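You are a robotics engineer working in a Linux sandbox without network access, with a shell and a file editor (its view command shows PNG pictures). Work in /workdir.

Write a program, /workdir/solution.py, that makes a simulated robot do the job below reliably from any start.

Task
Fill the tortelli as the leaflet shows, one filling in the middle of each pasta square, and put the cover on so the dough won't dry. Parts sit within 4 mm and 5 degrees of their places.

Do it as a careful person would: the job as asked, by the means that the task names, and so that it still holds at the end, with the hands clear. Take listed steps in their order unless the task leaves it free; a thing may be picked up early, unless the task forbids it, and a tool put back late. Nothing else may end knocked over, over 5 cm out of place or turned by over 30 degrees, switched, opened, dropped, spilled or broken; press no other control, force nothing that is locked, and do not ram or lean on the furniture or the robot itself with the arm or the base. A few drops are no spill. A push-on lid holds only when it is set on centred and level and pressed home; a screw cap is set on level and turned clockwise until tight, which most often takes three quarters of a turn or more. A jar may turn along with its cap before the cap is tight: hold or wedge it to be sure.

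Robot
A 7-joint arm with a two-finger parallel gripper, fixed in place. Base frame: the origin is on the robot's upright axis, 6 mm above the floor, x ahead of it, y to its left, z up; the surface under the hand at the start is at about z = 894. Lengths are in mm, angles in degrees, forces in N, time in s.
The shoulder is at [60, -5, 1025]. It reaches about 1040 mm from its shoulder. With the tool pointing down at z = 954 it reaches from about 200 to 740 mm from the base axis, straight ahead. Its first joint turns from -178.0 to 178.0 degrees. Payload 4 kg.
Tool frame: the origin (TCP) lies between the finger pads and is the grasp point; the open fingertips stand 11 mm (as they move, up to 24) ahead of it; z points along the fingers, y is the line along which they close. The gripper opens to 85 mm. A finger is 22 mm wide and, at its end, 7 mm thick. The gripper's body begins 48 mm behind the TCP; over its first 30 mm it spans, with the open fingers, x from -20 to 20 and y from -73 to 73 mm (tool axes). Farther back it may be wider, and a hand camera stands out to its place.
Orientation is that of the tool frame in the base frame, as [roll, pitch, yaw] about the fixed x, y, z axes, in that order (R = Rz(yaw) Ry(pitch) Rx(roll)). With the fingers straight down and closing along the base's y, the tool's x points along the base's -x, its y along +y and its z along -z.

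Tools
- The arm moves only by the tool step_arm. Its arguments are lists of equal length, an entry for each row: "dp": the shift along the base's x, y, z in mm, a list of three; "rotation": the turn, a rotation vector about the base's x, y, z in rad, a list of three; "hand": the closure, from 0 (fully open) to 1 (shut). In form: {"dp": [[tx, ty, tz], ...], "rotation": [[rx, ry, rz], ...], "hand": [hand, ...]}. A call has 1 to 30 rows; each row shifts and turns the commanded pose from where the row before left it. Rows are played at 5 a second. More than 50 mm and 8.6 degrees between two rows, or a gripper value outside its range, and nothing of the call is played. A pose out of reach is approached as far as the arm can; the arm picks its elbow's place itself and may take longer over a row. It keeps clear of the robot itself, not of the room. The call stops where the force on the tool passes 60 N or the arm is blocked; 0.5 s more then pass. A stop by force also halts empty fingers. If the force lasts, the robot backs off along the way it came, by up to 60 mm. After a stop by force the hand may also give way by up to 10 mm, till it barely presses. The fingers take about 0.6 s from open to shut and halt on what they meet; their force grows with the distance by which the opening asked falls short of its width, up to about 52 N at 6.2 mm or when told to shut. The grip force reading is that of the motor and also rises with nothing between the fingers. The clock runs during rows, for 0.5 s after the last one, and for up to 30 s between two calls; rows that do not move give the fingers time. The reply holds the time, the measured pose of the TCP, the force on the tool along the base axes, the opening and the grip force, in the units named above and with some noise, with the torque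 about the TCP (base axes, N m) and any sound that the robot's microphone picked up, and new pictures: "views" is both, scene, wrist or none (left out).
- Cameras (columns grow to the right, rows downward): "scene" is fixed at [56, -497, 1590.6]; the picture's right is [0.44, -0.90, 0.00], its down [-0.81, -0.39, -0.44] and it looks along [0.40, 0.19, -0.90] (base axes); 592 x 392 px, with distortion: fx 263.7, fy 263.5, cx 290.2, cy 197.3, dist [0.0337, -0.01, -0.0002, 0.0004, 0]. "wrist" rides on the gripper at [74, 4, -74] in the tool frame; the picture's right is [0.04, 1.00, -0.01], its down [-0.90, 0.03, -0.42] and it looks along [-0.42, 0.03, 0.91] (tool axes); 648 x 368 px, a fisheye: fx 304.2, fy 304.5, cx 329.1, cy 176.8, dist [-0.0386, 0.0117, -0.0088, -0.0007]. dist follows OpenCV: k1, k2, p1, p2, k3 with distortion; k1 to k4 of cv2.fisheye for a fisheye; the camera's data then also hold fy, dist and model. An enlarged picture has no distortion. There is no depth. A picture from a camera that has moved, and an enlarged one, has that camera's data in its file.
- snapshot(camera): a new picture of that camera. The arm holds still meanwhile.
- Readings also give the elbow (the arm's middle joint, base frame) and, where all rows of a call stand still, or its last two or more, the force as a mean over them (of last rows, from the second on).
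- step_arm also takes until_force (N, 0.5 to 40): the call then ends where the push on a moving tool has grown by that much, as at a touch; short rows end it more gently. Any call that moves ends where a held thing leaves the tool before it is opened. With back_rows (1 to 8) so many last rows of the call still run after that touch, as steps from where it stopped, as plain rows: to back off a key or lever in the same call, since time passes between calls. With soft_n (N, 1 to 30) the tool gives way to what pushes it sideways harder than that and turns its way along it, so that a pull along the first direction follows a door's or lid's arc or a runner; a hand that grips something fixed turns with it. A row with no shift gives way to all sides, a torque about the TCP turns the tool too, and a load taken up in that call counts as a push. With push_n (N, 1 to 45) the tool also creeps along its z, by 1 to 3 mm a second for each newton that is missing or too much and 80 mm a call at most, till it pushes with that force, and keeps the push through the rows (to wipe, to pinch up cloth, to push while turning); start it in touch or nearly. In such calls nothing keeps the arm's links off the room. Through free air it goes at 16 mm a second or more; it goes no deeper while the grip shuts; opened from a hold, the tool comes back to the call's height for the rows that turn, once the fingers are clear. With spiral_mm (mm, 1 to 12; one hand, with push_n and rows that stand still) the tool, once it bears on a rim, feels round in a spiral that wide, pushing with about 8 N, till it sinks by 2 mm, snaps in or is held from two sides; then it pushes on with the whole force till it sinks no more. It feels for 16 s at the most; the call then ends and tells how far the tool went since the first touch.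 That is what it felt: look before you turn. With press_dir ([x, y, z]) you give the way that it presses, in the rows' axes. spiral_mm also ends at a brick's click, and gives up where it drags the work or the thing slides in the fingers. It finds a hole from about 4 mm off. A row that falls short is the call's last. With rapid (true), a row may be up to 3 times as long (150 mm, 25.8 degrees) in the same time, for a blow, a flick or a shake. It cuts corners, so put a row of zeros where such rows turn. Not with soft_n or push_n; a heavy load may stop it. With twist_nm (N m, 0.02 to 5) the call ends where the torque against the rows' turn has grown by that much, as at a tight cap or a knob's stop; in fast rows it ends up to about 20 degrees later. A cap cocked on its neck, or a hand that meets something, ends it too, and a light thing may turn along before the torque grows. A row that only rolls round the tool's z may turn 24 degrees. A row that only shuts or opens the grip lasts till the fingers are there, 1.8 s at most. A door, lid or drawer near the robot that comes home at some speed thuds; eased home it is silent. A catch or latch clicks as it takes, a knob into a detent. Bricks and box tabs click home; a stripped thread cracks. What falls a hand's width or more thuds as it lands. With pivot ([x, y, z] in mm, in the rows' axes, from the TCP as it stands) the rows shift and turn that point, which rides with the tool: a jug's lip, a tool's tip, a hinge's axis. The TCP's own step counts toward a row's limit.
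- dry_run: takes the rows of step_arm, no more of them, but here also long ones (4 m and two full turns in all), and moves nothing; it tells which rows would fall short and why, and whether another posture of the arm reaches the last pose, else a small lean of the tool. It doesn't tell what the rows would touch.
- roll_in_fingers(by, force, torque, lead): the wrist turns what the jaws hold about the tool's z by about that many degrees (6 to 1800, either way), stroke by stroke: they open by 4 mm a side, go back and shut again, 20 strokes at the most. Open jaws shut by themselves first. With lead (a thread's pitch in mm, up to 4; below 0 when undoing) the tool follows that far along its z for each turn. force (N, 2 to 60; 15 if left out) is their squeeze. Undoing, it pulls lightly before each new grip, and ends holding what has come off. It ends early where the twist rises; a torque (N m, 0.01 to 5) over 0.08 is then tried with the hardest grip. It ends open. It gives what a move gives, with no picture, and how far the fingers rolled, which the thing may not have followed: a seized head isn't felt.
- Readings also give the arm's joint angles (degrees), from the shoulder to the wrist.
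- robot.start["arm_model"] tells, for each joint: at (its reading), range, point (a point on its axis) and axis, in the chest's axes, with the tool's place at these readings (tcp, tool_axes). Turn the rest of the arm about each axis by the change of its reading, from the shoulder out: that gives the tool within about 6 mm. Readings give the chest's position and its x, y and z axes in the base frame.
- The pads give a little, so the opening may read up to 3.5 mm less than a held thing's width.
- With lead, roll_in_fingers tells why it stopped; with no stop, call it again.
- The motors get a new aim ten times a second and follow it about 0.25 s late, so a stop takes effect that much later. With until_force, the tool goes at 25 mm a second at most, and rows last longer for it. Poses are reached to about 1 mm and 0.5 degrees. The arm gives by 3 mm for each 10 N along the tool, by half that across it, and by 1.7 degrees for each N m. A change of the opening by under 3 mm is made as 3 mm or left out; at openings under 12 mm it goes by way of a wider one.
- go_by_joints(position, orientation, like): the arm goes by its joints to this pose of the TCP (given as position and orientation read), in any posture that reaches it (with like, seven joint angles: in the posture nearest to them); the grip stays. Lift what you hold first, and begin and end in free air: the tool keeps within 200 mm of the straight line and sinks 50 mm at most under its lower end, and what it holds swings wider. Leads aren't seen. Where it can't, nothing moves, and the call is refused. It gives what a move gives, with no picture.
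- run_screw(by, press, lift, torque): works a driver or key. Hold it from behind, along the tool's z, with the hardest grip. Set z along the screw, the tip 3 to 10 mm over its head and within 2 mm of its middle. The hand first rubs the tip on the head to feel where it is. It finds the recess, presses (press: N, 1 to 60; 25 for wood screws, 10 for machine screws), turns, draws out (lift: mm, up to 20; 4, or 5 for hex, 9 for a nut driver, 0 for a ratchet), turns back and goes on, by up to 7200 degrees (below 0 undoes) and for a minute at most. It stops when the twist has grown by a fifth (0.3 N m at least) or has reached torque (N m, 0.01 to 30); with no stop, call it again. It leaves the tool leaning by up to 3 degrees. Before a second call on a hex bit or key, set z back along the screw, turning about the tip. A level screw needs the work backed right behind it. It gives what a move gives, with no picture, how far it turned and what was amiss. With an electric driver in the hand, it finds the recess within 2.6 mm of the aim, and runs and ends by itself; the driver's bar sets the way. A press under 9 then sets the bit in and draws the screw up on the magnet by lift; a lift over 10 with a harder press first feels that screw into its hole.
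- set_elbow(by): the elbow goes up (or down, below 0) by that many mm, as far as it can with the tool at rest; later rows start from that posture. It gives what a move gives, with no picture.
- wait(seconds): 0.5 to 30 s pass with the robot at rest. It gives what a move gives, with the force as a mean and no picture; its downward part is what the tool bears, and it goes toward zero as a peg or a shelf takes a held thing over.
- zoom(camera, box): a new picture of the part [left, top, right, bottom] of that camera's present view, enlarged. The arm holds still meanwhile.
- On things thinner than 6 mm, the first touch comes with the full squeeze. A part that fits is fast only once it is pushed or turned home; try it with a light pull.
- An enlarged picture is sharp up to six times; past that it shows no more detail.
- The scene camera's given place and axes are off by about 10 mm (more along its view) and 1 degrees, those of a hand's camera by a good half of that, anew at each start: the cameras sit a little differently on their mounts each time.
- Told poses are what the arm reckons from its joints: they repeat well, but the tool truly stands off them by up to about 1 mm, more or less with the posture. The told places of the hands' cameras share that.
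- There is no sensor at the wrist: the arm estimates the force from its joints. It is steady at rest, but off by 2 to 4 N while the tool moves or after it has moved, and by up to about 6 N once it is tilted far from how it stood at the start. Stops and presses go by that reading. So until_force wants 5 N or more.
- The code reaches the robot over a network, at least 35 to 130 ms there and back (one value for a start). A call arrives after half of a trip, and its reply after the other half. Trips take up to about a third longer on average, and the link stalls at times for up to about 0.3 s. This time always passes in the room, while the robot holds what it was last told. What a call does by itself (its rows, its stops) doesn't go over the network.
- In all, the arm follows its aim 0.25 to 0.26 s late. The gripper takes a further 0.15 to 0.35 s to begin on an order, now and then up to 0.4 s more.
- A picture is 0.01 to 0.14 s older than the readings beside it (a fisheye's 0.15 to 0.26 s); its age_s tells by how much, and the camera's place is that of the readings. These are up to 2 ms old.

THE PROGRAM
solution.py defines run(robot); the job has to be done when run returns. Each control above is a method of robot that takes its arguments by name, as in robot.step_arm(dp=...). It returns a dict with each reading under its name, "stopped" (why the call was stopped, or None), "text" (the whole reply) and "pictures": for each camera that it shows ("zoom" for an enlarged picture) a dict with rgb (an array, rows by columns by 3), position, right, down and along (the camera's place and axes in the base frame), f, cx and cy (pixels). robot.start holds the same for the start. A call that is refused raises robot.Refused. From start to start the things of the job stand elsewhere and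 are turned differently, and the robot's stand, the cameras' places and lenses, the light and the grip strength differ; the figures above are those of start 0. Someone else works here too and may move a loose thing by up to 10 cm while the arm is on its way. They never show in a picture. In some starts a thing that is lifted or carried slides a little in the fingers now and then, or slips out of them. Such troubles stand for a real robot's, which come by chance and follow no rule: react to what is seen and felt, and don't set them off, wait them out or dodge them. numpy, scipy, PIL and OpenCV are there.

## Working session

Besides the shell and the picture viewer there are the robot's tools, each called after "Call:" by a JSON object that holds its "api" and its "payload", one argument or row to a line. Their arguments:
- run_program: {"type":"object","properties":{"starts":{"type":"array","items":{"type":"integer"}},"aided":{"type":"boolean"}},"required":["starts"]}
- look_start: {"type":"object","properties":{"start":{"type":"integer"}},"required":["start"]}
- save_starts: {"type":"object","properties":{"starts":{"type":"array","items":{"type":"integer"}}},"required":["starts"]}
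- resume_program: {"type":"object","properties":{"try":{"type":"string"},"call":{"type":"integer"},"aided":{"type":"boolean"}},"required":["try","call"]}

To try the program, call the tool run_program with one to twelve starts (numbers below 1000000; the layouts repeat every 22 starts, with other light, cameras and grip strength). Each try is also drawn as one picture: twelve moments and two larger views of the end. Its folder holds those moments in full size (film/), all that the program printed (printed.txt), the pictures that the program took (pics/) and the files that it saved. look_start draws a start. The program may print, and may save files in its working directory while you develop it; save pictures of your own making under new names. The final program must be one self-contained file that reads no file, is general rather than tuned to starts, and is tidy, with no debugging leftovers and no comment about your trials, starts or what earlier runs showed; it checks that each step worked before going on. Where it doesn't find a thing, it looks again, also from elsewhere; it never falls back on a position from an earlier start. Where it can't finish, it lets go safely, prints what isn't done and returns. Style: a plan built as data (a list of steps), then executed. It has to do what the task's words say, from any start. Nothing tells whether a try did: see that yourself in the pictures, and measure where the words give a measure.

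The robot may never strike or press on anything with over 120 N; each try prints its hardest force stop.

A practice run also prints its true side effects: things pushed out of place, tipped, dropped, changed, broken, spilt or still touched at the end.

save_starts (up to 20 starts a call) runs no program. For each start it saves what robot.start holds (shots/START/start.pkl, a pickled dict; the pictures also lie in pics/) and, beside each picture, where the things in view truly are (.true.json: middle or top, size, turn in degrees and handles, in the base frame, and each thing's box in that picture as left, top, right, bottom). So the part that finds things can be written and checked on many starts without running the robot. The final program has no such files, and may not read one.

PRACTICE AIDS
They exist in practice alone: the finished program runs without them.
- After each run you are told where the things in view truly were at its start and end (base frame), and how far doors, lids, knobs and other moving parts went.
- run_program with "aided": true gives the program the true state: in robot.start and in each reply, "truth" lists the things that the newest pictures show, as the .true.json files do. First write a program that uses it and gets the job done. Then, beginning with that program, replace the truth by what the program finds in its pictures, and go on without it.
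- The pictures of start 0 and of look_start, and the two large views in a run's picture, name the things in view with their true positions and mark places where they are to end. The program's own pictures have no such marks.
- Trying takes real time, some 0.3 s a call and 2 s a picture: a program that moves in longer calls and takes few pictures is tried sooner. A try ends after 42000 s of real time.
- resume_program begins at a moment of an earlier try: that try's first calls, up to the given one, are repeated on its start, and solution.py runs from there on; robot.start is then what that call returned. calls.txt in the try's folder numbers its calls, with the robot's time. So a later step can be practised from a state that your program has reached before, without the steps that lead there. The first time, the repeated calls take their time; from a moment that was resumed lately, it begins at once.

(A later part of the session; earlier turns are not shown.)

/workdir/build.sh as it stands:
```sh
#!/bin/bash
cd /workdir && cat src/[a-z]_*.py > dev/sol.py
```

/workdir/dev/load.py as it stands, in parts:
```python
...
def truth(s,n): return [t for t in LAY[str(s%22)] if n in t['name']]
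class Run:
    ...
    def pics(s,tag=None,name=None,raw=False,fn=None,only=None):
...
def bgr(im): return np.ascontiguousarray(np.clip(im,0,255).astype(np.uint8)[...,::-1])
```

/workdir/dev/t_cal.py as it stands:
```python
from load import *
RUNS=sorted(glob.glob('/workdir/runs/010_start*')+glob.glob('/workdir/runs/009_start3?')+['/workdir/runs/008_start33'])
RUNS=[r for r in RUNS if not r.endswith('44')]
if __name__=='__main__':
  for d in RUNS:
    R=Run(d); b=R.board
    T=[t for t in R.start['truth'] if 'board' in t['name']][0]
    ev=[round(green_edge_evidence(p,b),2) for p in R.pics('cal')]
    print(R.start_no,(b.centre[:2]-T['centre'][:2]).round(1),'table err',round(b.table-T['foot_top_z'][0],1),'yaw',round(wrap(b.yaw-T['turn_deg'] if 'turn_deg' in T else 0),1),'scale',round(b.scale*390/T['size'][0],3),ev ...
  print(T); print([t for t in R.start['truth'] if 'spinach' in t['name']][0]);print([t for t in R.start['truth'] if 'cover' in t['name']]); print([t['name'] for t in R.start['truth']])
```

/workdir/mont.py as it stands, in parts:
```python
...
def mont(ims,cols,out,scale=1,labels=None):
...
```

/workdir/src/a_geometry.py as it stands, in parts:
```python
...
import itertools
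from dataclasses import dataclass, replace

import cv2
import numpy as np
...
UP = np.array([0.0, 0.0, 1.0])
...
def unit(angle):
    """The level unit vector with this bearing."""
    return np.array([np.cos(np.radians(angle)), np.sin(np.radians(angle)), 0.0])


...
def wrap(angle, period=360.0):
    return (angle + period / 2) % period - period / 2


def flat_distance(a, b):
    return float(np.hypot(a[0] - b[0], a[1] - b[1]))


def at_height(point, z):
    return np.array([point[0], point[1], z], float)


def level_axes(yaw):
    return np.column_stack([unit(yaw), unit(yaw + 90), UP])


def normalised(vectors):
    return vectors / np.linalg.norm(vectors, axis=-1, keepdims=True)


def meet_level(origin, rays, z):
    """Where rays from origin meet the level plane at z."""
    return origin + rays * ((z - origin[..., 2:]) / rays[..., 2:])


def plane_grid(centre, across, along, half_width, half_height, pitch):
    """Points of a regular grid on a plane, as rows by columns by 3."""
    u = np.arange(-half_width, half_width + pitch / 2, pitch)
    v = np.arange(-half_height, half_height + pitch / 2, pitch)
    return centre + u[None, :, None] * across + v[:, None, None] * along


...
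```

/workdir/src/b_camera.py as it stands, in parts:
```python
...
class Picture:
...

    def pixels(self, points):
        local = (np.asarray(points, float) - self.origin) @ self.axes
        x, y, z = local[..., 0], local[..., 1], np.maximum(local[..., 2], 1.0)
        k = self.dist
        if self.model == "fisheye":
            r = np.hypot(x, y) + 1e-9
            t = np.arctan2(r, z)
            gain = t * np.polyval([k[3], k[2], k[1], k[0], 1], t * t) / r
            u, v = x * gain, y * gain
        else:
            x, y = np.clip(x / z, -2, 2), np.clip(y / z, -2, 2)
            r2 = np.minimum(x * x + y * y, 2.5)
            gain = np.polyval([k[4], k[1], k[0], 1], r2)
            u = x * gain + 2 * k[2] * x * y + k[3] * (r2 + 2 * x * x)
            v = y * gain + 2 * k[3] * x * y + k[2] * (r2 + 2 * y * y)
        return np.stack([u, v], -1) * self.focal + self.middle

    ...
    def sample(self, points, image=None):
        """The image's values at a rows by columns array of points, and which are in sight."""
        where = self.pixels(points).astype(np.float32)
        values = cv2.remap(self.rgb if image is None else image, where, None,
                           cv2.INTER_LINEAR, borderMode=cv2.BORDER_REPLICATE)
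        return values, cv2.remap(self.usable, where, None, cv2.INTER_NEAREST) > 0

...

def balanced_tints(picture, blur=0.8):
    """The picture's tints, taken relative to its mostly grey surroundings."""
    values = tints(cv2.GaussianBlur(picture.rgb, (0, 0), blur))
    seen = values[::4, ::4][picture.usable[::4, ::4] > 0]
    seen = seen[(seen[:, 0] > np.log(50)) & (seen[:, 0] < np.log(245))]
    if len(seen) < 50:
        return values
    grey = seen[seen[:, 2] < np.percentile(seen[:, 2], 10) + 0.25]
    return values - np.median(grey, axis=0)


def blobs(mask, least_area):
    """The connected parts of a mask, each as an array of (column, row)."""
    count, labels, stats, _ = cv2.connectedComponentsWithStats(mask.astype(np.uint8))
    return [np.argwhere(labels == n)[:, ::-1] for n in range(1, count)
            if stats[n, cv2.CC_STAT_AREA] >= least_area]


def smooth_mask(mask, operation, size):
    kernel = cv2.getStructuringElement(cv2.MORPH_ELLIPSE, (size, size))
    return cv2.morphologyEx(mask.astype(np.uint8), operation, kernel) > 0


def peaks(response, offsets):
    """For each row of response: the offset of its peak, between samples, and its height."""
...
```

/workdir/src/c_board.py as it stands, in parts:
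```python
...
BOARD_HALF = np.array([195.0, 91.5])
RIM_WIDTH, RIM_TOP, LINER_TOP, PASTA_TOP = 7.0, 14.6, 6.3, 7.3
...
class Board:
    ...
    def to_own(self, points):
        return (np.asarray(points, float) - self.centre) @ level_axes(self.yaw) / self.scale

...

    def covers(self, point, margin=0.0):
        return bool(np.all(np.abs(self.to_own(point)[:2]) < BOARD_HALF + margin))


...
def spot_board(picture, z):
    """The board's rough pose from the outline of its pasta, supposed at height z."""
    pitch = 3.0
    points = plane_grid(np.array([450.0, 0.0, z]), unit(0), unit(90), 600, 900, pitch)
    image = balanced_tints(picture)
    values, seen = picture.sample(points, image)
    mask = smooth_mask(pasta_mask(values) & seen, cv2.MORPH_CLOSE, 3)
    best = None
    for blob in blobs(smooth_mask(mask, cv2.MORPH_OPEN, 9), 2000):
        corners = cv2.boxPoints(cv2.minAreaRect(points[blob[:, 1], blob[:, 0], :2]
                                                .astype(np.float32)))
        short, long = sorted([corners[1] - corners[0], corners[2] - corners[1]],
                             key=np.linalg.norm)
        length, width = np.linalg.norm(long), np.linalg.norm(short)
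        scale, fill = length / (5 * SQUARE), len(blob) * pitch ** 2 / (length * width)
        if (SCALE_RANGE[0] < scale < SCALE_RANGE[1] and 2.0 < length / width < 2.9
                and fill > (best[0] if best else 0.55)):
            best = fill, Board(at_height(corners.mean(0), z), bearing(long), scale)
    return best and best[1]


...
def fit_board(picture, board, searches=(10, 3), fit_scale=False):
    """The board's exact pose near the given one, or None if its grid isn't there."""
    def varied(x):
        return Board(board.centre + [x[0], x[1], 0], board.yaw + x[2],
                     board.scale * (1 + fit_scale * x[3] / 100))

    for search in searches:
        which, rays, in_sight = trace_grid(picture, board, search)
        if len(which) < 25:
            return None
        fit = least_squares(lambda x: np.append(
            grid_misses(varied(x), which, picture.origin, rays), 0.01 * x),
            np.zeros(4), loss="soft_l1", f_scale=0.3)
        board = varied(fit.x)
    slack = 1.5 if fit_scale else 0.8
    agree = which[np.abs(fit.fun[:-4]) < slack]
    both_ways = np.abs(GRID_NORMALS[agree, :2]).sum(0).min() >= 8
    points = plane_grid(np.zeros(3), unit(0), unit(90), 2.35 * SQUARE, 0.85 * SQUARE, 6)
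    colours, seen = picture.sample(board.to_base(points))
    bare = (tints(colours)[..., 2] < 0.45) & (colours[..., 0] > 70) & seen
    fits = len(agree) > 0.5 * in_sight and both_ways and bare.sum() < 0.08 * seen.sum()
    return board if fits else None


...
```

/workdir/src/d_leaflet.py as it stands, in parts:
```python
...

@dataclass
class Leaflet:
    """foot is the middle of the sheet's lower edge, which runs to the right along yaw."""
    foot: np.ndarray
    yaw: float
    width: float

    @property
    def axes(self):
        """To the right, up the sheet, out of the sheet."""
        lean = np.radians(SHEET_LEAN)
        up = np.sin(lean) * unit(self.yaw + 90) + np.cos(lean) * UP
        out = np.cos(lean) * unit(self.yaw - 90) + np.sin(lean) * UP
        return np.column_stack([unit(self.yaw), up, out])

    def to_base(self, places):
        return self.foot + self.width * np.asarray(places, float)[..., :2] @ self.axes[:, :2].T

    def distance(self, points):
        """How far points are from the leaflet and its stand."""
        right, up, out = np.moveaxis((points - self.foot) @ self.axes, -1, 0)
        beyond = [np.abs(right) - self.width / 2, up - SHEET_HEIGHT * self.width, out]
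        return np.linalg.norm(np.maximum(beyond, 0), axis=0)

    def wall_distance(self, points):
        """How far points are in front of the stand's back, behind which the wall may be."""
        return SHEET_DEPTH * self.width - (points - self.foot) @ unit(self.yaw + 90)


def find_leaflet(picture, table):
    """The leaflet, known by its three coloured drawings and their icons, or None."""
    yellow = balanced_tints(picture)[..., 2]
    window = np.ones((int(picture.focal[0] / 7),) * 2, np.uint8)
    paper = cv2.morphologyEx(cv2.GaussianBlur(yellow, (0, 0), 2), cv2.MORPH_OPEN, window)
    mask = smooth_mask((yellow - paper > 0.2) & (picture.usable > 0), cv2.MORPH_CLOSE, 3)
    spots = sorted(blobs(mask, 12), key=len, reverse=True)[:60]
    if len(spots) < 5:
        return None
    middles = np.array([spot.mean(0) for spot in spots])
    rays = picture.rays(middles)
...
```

View /workdir/view/a.png

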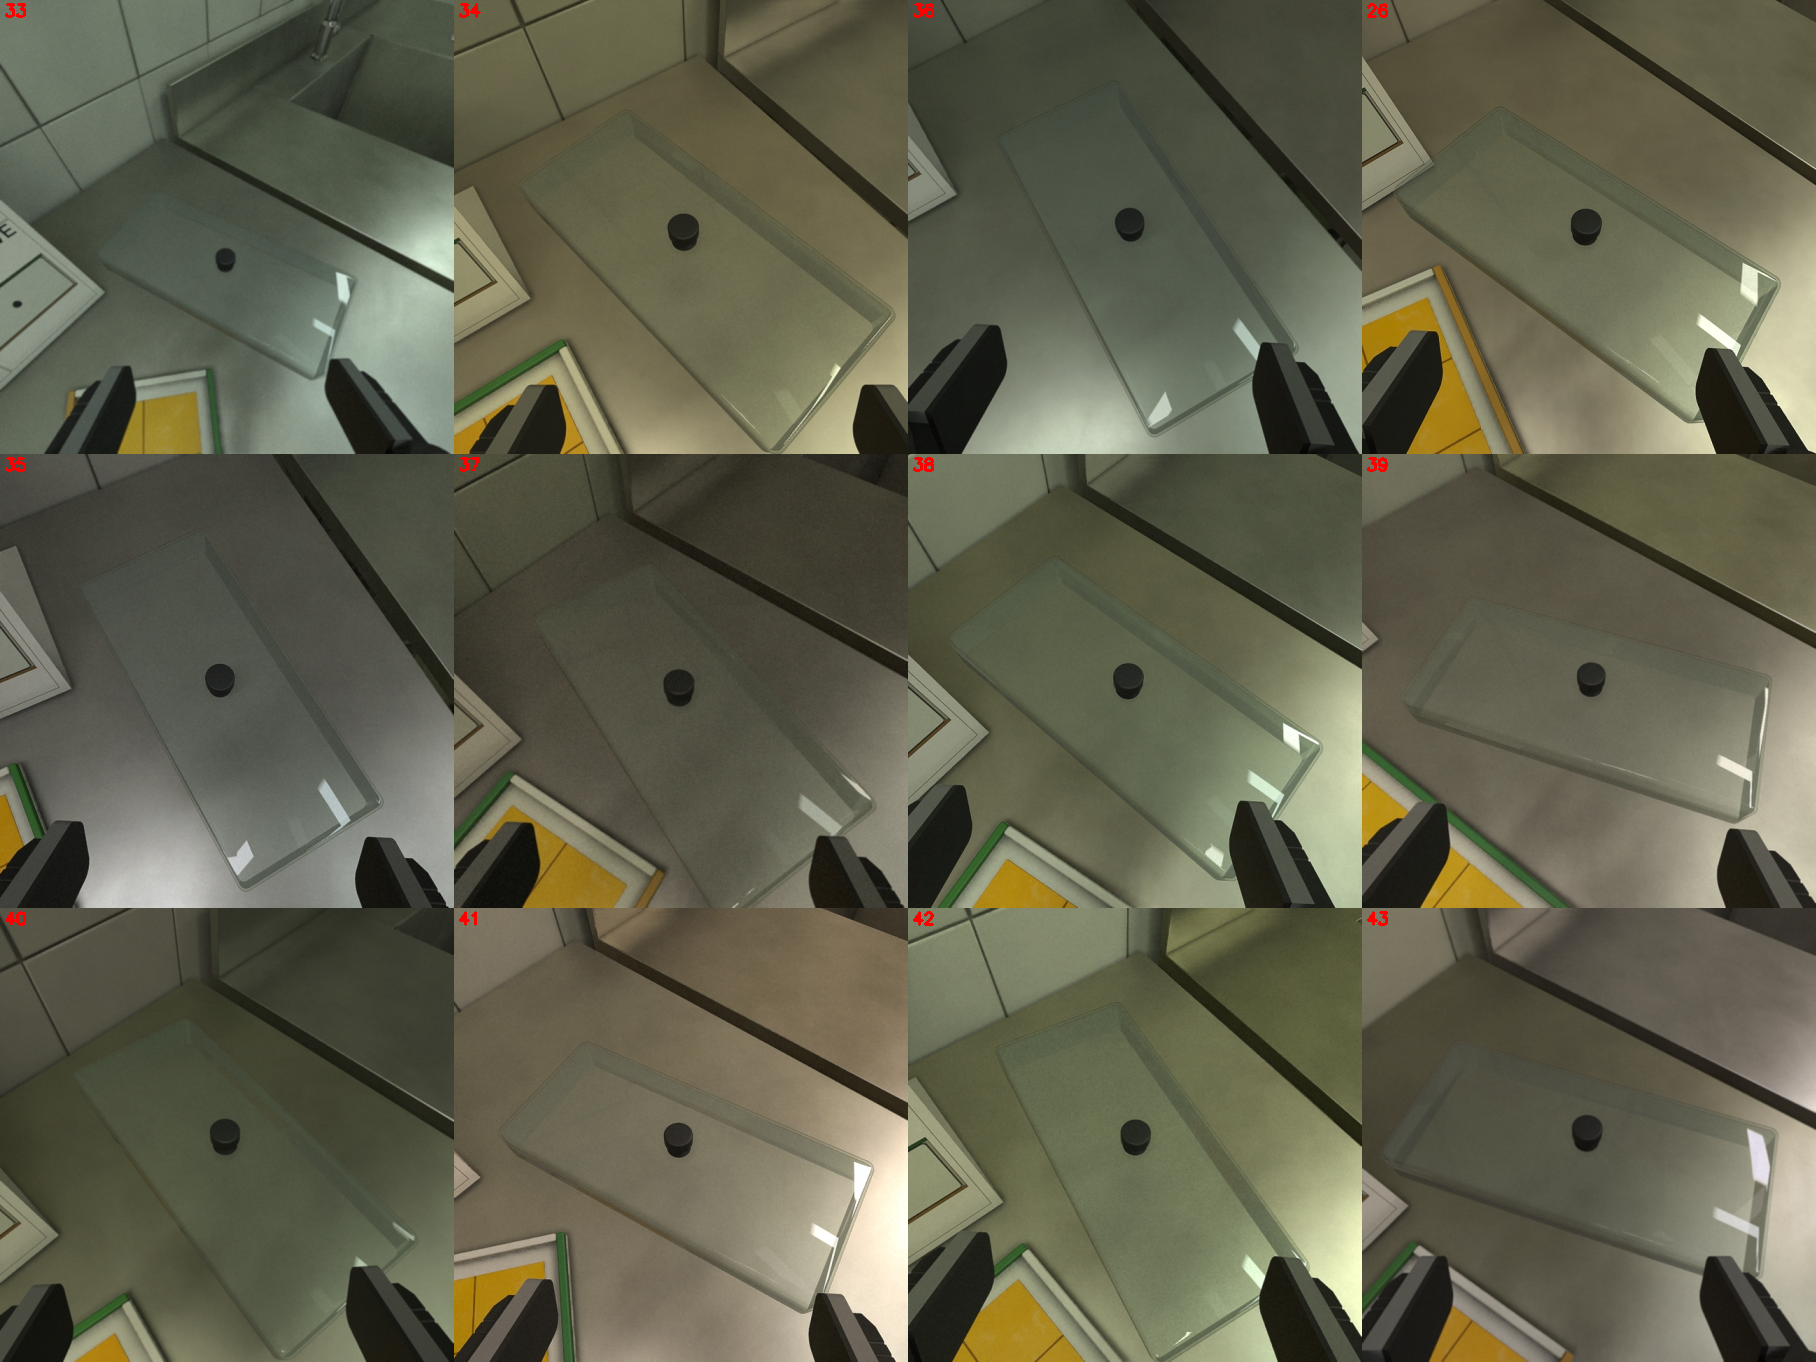

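View /workdir/view/b.png

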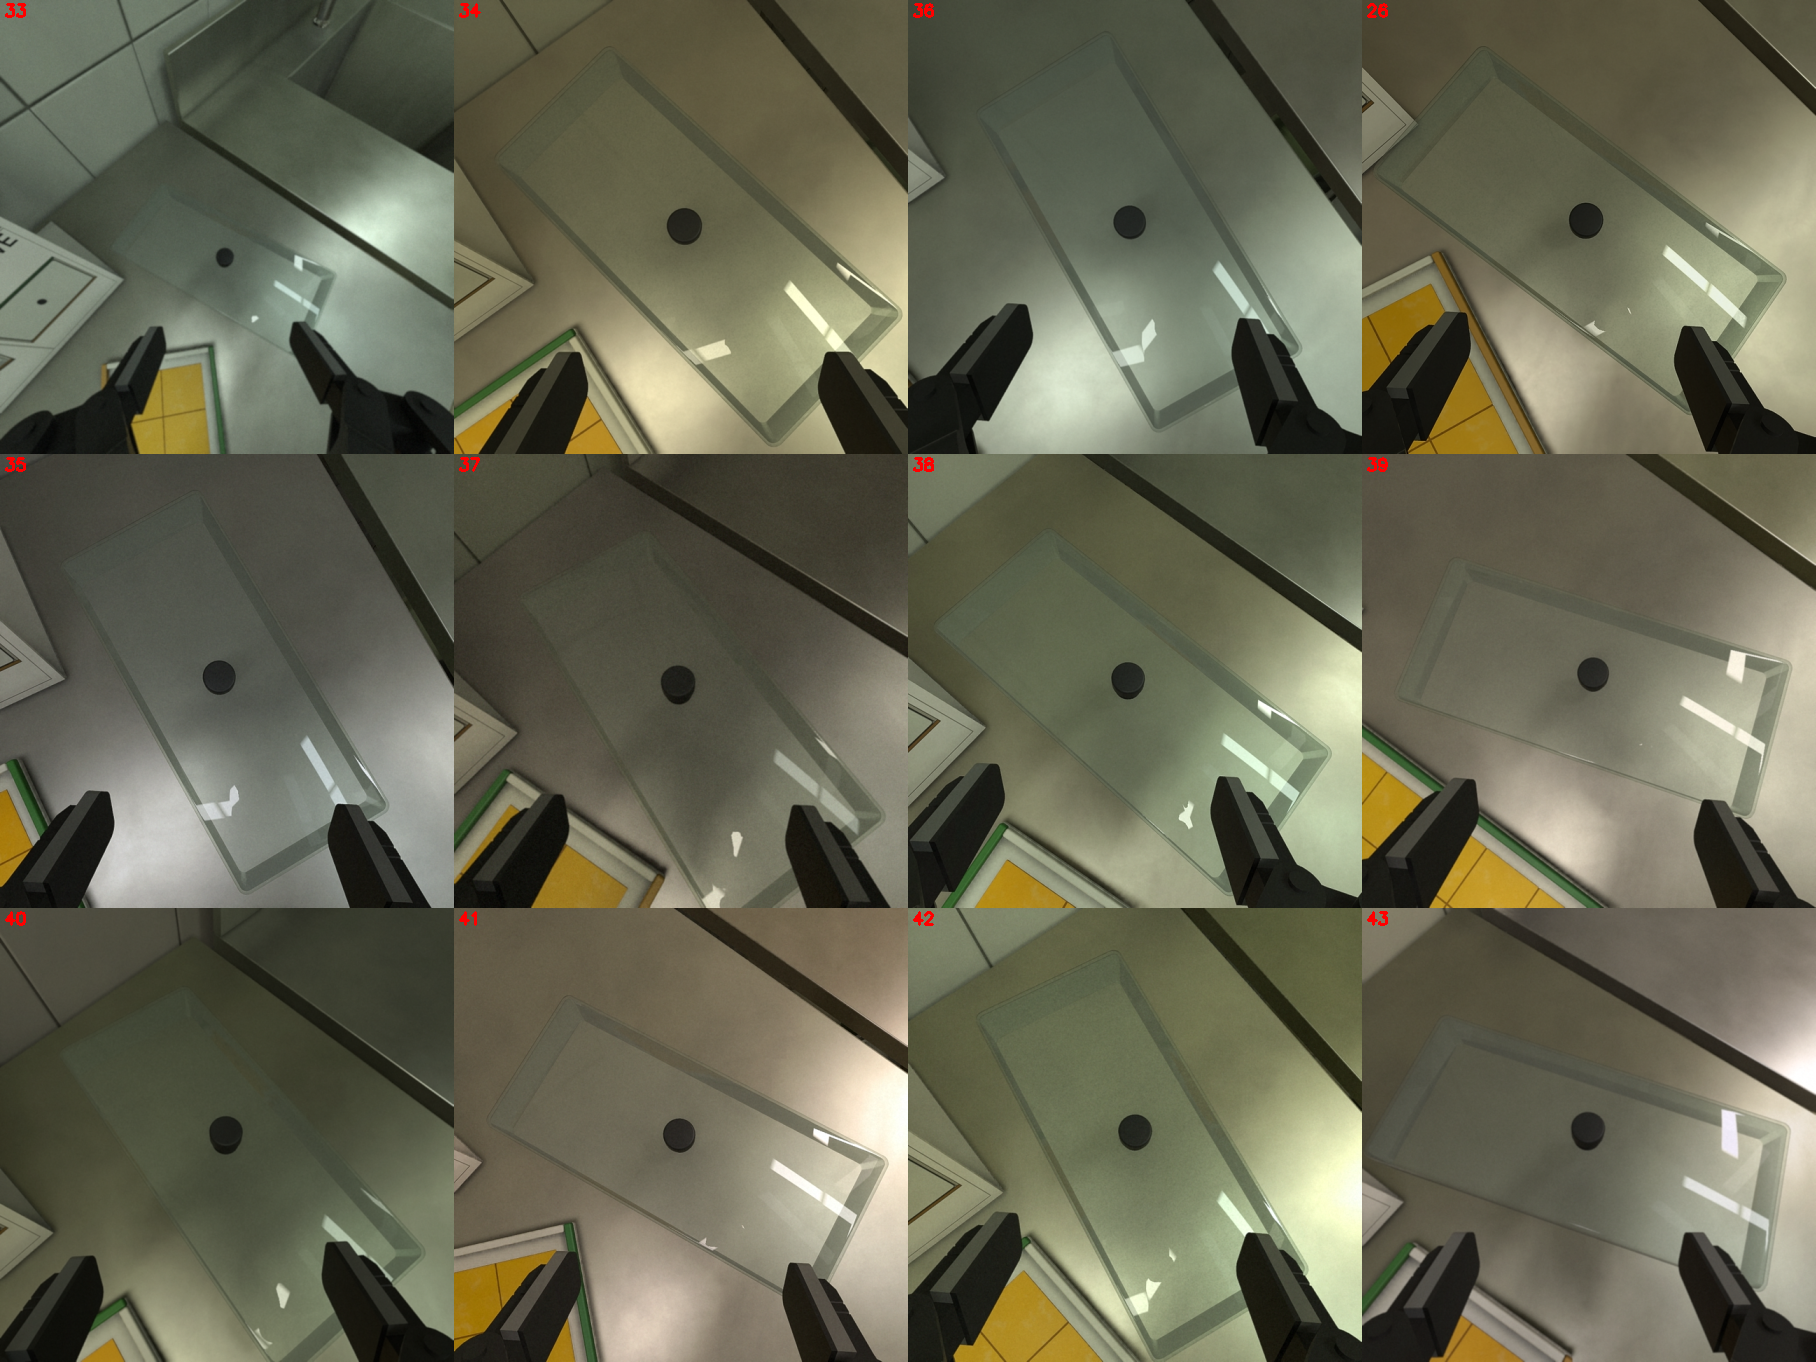

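View /workdir/view/c.png

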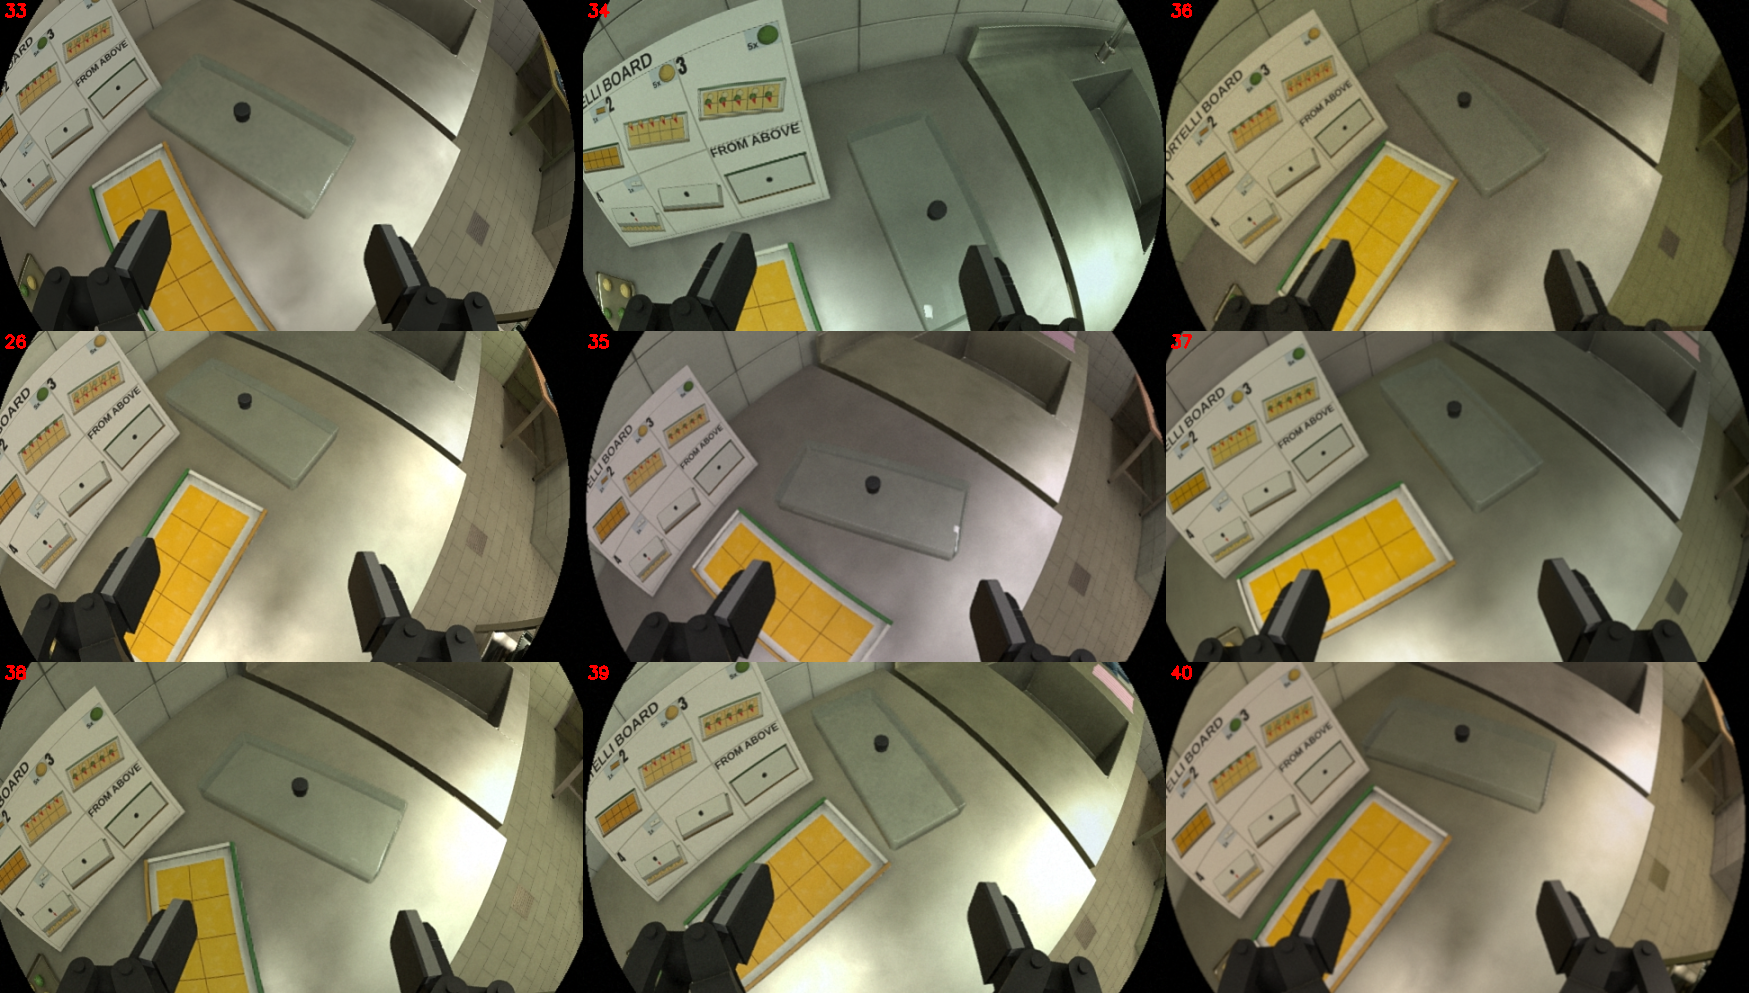

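```bash
cd /workdir && python - <<'E'
p='src/a_geometry.py'; s=open(p).read()
s=s.replace('''@dataclass
class Pose:''','''def spokes(angles):
    """Unit vectors in a plane, as an n by 2 array."""
    return np.column_stack([np.cos(np.radians(angles)), np.sin(np.radians(angles))])


def fit_circle(points, radius, slack):
    """Centre and radius of the circle that most points lie on, and how many do."""
    def misses(x):
        return np.linalg.norm(points - x[:2], axis=1) - x[2]

    circle = [0.0, 0.0, radius]
    for spread in (3 * slack, slack / 2):
        circle = least_squares(misses, circle, loss="cauchy", f_scale=spread).x
    return circle[:2], circle[2], int((np.abs(misses(circle)) < slack).sum())


@dataclass
class Rim:
    """A low wall round a level rectangle; centre is at the height of its top."""
    centre: np.ndarray
    yaw: float
    half: np.ndarray
    wall: float = 0.0

    def beyond(self, points):
        """How far points lie outside the wall's outer face."""
        own = (np.asarray(points, float) - self.centre) @ level_axes(self.yaw)
        return (np.abs(own[..., :2]) - self.half).max(-1)

    def distance(self, points):
        return np.abs(self.beyond(points) + self.wall / 2) - self.wall / 2

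    def outline(self, per_side=1):
        corners = np.array([[1, 1], [-1, 1], [-1, -1], [1, -1], [1, 1]]) * self.half
        own = np.linspace(corners[:-1], corners[1:], per_side, endpoint=False).reshape(-1, 2)
        return self.centre + own @ level_axes(self.yaw)[:, :2].T


@dataclass
class Pose:''')
open(p,'w').write(s)
p='src/c_board.py'; s=open(p).read()
s=s.replace('''    def covers(self, point, margin=0.0):
        return bool(np.all(np.abs(self.to_own(point)[:2]) < BOARD_HALF + margin))
''','''    @property
    def rim(self):
        return Rim(self.to_base([0, 0, RIM_TOP - PASTA_TOP]), self.yaw, BOARD_HALF * self.scale,
                   RIM_WIDTH * self.scale)
''')
s=s.replace('''    colours, seen = picture.sample(board.to_base(points))
    bare = (tints(colours)[..., 2] < 0.45) & (colours[..., 0] > 70) & seen
''','''    values, seen = picture.sample(board.to_base(points), picture.tints)
    bare = (values[..., 2] < 0.2) & seen
''')
s=s.replace('''    image = balanced_tints(picture)
    values, seen = picture.sample(points, image)
''','''    values, seen = picture.sample(points, picture.tints)
''')
open(p,'w').write(s)
p='src/d_leaflet.py'; s=open(p).read()
s=s.replace("balanced_tints(picture)","picture.tints"); open(p,'w').write(s)
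p='src/b_camera.py'; s=open(p).read()
old=s[s.index("def balanced_tints"):s.index("def blobs")]
s=s.replace(old,'')
s=s.replace('''    def pixels(self, points):''','''    @cached_property
    def tints(self):
        """The picture's tints, taken relative to its mostly grey surroundings."""
        values = tints(cv2.GaussianBlur(self.rgb, (0, 0), 0.8))
        seen = values[::4, ::4][self.usable[::4, ::4] > 0]
        seen = seen[(seen[:, 0] > np.log(50)) & (seen[:, 0] < np.log(245))]
        if len(seen) < 50:
            return values
        grey = seen[seen[:, 2] < np.percentile(seen[:, 2], 10) + 0.25]
        return values - np.median(grey, axis=0)

    def pixels(self, points):''')
open(p,'w').write(s)
p='src/a_geometry.py'; s=open(p).read()
s=s.replace("from dataclasses import dataclass, replace\n","from dataclasses import dataclass, replace\nfrom functools import cached_property\n"); open(p,'w').write(s)
E
cat > src/e_fillings.py <<'E'
# ----------------------------------------------- the fillings and their tray

# From above a filling looks like a ball whose centre lies FILLING_HEART over its foot.
FILLING_RADIUS, FILLING_HEART = 15.6, 8.0
TRAY_FLOOR, TRAY_RIM_TOP, TRAY_WALL = 4.0, 12.5, 3.5
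TRAY_LENGTHS, TRAY_WIDTHS = (235, 350), (120, 190)


@dataclass(eq=False)
class Filling:
    kind: str
    foot: np.ndarray


def kind_masks(values):
    red, yellow = values[..., 1], values[..., 2]
    return {"spinach": (red < -0.08) & (yellow > 0.15),
            "chickpea": (red > -0.04) & (red < 0.21) & (yellow > 0.27) & (yellow < 0.82)}


def outline_filling(picture, heart, radius):
    """The kind of the filling that shows near heart and the ray to its centre, or None."""
    directions, steps = spokes(np.arange(0, 360, 7.5)), np.arange(0.3, 1.42, 0.03) * radius
    for _ in range(2):
        sight = normalised(heart - picture.origin)
        across = normalised(np.cross(sight, picture.axes[:, 1]))
        plane = np.array([across, np.cross(sight, across)])
        values, seen = picture.sample(heart + steps[:, None] * (directions @ plane)[:, None],
                                      picture.tints)
        hues = np.stack([values[..., 1], np.exp(-values[..., 2])], -1)
        unlike = np.linalg.norm(hues - np.median(hues[:, :8], (0, 1)), axis=2)
        found, strength = peaks(gaussian_filter1d(unlike, 2, axis=1, order=1), steps)
        clear = seen.all(1) & (strength > 0.008)
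        if clear.sum() < 28:
            return None
        shift, size, agreeing = fit_circle(found[clear, None] * directions[clear], radius, 1.0)
        heart = heart + shift @ plane
    own = np.median(values[:, :12], (0, 1))
    DEBUG.update(size=size/radius, agreeing=agreeing, own=own)
    kinds = [kind for kind, fits in kind_masks(own).items() if fits]
    if kinds and agreeing >= 26 and 0.84 < size / radius < 1.14:
        return kinds[0], normalised(heart - picture.origin)
    return None

DEBUG = {}

def find_fillings(picture, scale, floor_at, likely=()):
    """The fillings in a picture; floor_at gives the height of what lies under a place."""
    radius, heart, pitch = FILLING_RADIUS * scale, FILLING_HEART * scale, 2.0
    z = floor_at(picture.origin) + heart
    reach = 1.3 * (picture.origin[2] - z)
    points = plane_grid(at_height(picture.origin, z), unit(0), unit(90), reach, reach, pitch)
    values, seen = picture.sample(points, picture.tints)
    guesses = []
    for mask in kind_masks(values).values():
        mask = smooth_mask(mask & seen, cv2.MORPH_CLOSE, 3).astype(np.uint8)
        depth = cv2.GaussianBlur(cv2.distanceTransform(mask, cv2.DIST_L2, 5), (0, 0), 1) * pitch
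        is_peak = depth == cv2.dilate(depth, np.ones((9, 9)))
        guesses += list(points[is_peak & (depth > 0.45 * radius) & (depth < 1.4 * radius)])
    fillings = []
    for guess in guesses[:60] + [place + heart * UP for place in likely]:
        if any(flat_distance(guess, other.foot) < radius for other in fillings):
            continue
        outline = outline_filling(picture, guess, radius)
        if outline:
            kind, ray = outline
            foot = meet_level(picture.origin, ray, floor_at(guess) + heart) - heart * UP
            if all(flat_distance(foot, other.foot) > radius for other in fillings):
                fillings.append(Filling(kind, foot)); fillings[-1].debug = dict(DEBUG)
    return fillings


def best_pair(profile, offsets, spans):
    """The two offsets, a span apart, at which a profile is highest, and their score."""
    apart = offsets[None, :] - offsets[:, None]
    strength = np.sqrt(np.maximum(profile, 0))
    scores = np.outer(strength, strength) * ((apart > spans[0]) & (apart < spans[1]))
    return offsets[list(np.unravel_index(scores.argmax(), scores.shape))], scores.max()


def find_tray(picture, near, table):
    """The tray's rim, which shows as a thin dark and yellowish line, or None."""
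    pitch, reach = 1.5, 270
    offsets = np.arange(-reach, reach + pitch / 2, pitch)
    centre = at_height(near, table + TRAY_RIM_TOP)
    values, seen = picture.sample(plane_grid(centre, unit(0), unit(90), reach, reach, pitch),
                                  picture.tints)
    lines = cv2.morphologyEx(values[..., 2] - 0.3 * values[..., 0], cv2.MORPH_TOPHAT,
                             cv2.getStructuringElement(cv2.MORPH_ELLIPSE, (11, 11)))
    lines = (np.clip(lines - 0.03, 0, 0.25) * seen).astype(np.float32)

    def rectangle(yaw):
        turn = cv2.getRotationMatrix2D((reach / pitch,) * 2, float(yaw), 1)
        turned = cv2.warpAffine(lines, turn, lines.shape)
        sides, _ = best_pair(turned[:, np.abs(offsets) < 130].mean(1), offsets, TRAY_WIDTHS)
        along = turned[(offsets > sides[0]) & (offsets < sides[1])].sum(0) * pitch / 150
        ends, end_score = best_pair(along, offsets, TRAY_LENGTHS)
        across = turned[:, (offsets > ends[0]) & (offsets < ends[1])].sum(1) * pitch / 290
        sides, side_score = best_pair(across, offsets, TRAY_WIDTHS)
        return np.sqrt(side_score * end_score), yaw, (along, ends), (across, sides)

    def outer_face(profile, line, outward):
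        places = line + outward * np.arange(0, 9, 0.25)
        heights = np.interp(places, offsets, profile)
        return places[np.argmax(heights < 0.6 * heights[0])]

    yaw = max(map(rectangle, np.arange(0, 180, 2)))[1]
    score, yaw, *both = max(map(rectangle, yaw + np.arange(-2, 2.1, 0.25)))
    DEBUG.update(score=score)
    if score < 0.08:
        return None
    faces = np.array([[outer_face(profile, line, outward) for line, outward in zip(pair, (-1, 1))]
                      for profile, pair in both])
    return Rim(centre + level_axes(yaw)[:, :2] @ faces.mean(1), yaw,
               (faces[:, 1] - faces[:, 0]) / 2, TRAY_WALL)


E
./build.sh; cd dev; cat > t_fill.py <<'E'
from t_cal import *
rows=[]
for d in RUNS:
    R=Run(d); b=R.board; F=truth(R.start_no,'frozen'); T=truth(R.start_no,'tray'); o=f'{R.start_no}: '
    for p in R.pics('tray')+R.pics('near'):
        t=time.time(); got=find_fillings(p,b.scale,lambda x:b.table+4); t=time.time()-t
        bad=0
        for g in got:
            f=min(F,key=lambda f:flat_distance(f['centre'],g.foot)); e=(g.foot-f['centre'])[:2]
            if np.hypot(*e)>6 or g.kind not in f['name']: bad+=1; print('BAD',p.n,g,g.debug); continue
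            v=g.foot-p.origin; a=np.degrees(np.arctan2(np.hypot(*v[:2]),-v[2])); u=v[:2]/np.hypot(*v[:2])
            rows.append((a,e@u,e@[-u[1],u[0]],g.debug['size'],g.debug['agreeing'],p.model=='fisheye'))
        o+=f'{len(got)} '
    for p in R.pics('tray'):
        t=time.time();r=find_tray(p,np.mean([f['centre'] for f in F],0)+np.random.randn(3)*30,b.table);t=time.time()-t
        o+=f" | {DEBUG['score']:.2f} "
        if T and r: o+=f"{(r.centre-T[0]['centre'])[:2].round(1)} {wrap(r.yaw-T[0]['yaw']-90,180):.1f} {(2*r.half-T[0]['size'][1::-1]).round(1)}"
    print(o,round(t,2))
rows=np.array(rows)
for lo in range(0,60,10):
    r=rows[(rows[:,0]>=lo)&(rows[:,0]<lo+10)]
    if len(r): print(lo,len(r),r[:,1:5].mean(0).round(2),r[:,1:5].std(0).round(2),r[:,3].min().round(2),r[:,3].max().round(2),r[:,4].min())
E
python t_fill.py
```

```text
33: 10 10 6 7  | 0.13 [-1.  -0.6] -0.2 [-4.2 -2. ] | 0.23 [-1.3 -1.2] -0.5 [-3.5 -2. ] 0.14
34: 10 10 5 7  | 0.23 [-0.7  0.3] -0.2 [-3.  -1.5] | 0.23 [-0.9 -0.2] 0.2 [-2.2 -1.5] 0.16
36: 9 10 5 3  | 0.17 [-0.1  0.5] -0.2 [-3.8 -2.5] | 0.21 [-0.  -0.1] -0.2 [-3.5 -2.5] 0.17
26: 10 10 5 4  | 0.19 [-0.3  0.5] -1.0 [-1.2 -1.2] | 0.24 [-0.5  0. ] -1.0 [-1.  -1.5] 0.13
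35: 10 10 8 9  | 0.24 [0.4 0.3] 0.2 [-1.  -0.8] | 0.25 [-0.5 -0.6] 0.5 [-0.8 -0.5] 0.14
37: 10 10 7 5  | 0.24 [-1.3 -1.1] 0.8 [-2.8 -2. ] | 0.22 [-1.2 -1.3] 0.8 [-2.5 -1.8] 0.16
38: 10 10 7 5  | 0.20  | 0.21  0.15
39: 10 10 4 5  | 0.23 [-0.1  0.1] -0.5 [-3.8 -1.8] | 0.23 [-0.5 -0.1] -0.8 [-3.8 -1.8] 0.15
40: 10 10 5 4  | 0.17  | 0.23  0.14
41: 10 10 4 6  | 0.23  | 0.23  0.17
42: 10 10 7 7  | 0.22  | 0.23  0.16
43: 10 10 6 6  | 0.23 [-1.1 -0.5] -0.5 [-2.5 -1.5] | 0.23 [-1.  -0.5] -0.5 [-1.8 -1.5] 0.18
46: 10 10 4 9  | 0.21 [-0.5 -0.5] -0.2 [-4.2 -1.8] | 0.23 [-0.8 -0.7] -0.2 [-3.2 -1.8] 0.15
51: 10 10 4 6  | 0.19 [ 0.2 -0.3] -0.8 [-3.5 -2.8] | 0.24 [-0.3 -0.6] -0.5 [-3.2 -2.5] 0.15
0 96 [-0.36 -0.11  0.95 47.38] [0.59 0.65 0.02 1.78] 0.88 0.99 37.0
10 197 [-0.76 -0.07  0.95 46.87] [0.67 0.58 0.03 3.19] 0.87 1.03 28.0
20 114 [-0.98 -0.24  0.95 45.72] [0.71 0.69 0.02 4.44] 0.86 1.0 28.0
30 23 [-0.89 -0.1   0.95 40.83] [0.93 0.71 0.02 5.4 ] 0.92 1.0 29.0
40 9 [-1.3   0.23  0.95 41.11] [1.15 0.47 0.03 7.67] 0.9 0.99 27.0
```

```bash
cd /workdir && sed -i 's/^FILLING_RADIUS, FILLING_HEART = 15.6, 8.0/FILLING_RADIUS, FILLING_HEART = 15.0, 6.0/; s/0.84 < size \/ radius < 1.14/0.85 < size \/ radius < 1.15/; s|(faces\[:, 1\] - faces\[:, 0\]) / 2, TRAY_WALL|(faces[:, 1] - faces[:, 0]) / 2 + 1, TRAY_WALL|' src/e_fillings.py && ./build.sh && cd dev && cat > t_cov.py <<'E'
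from t_cal import *
A=[];K=[]
for d in RUNS[1:5]:
    R=Run(d); b=R.board; s=b.scale; c=truth(R.start_no,'cover')[0]
    for p in R.pics('cover','zoom'):
        g=plane_grid(at_height(c['centre'],b.table+42*s),s*unit(c['yaw']),s*unit(c['yaw']+90),220,110,1.0)
        v,seen=p.sample(g,p.tints); v=v-cv2.GaussianBlur(v,(0,0),12)
        im=bgr(128+v*[500,2500,2500]); 
        for x in (-185.5,185.5):
            for y in(-81.5,81.5): cv2.drawMarker(im,(int(220+x),int(110+y)),(0,0,0),0,12)
        A.append(im)
        u,w=p.pixels(at_height(c['centre'],c['foot_top_z'][1])).astype(int)
        K.append(cv2.resize(bgr(p.rgb[w-36:w+44,u-40:u+40]*1.8),None,fx=2.75,fy=2.75,interpolation=cv2.INTER_CUBIC))
K=[np.hstack(K[i:i+2]) for i in range(0,8,2)]
mont(A+K,4,'/workdir/view/a.png',1)
E
python t_cov.py
```

```text
(no output)
```

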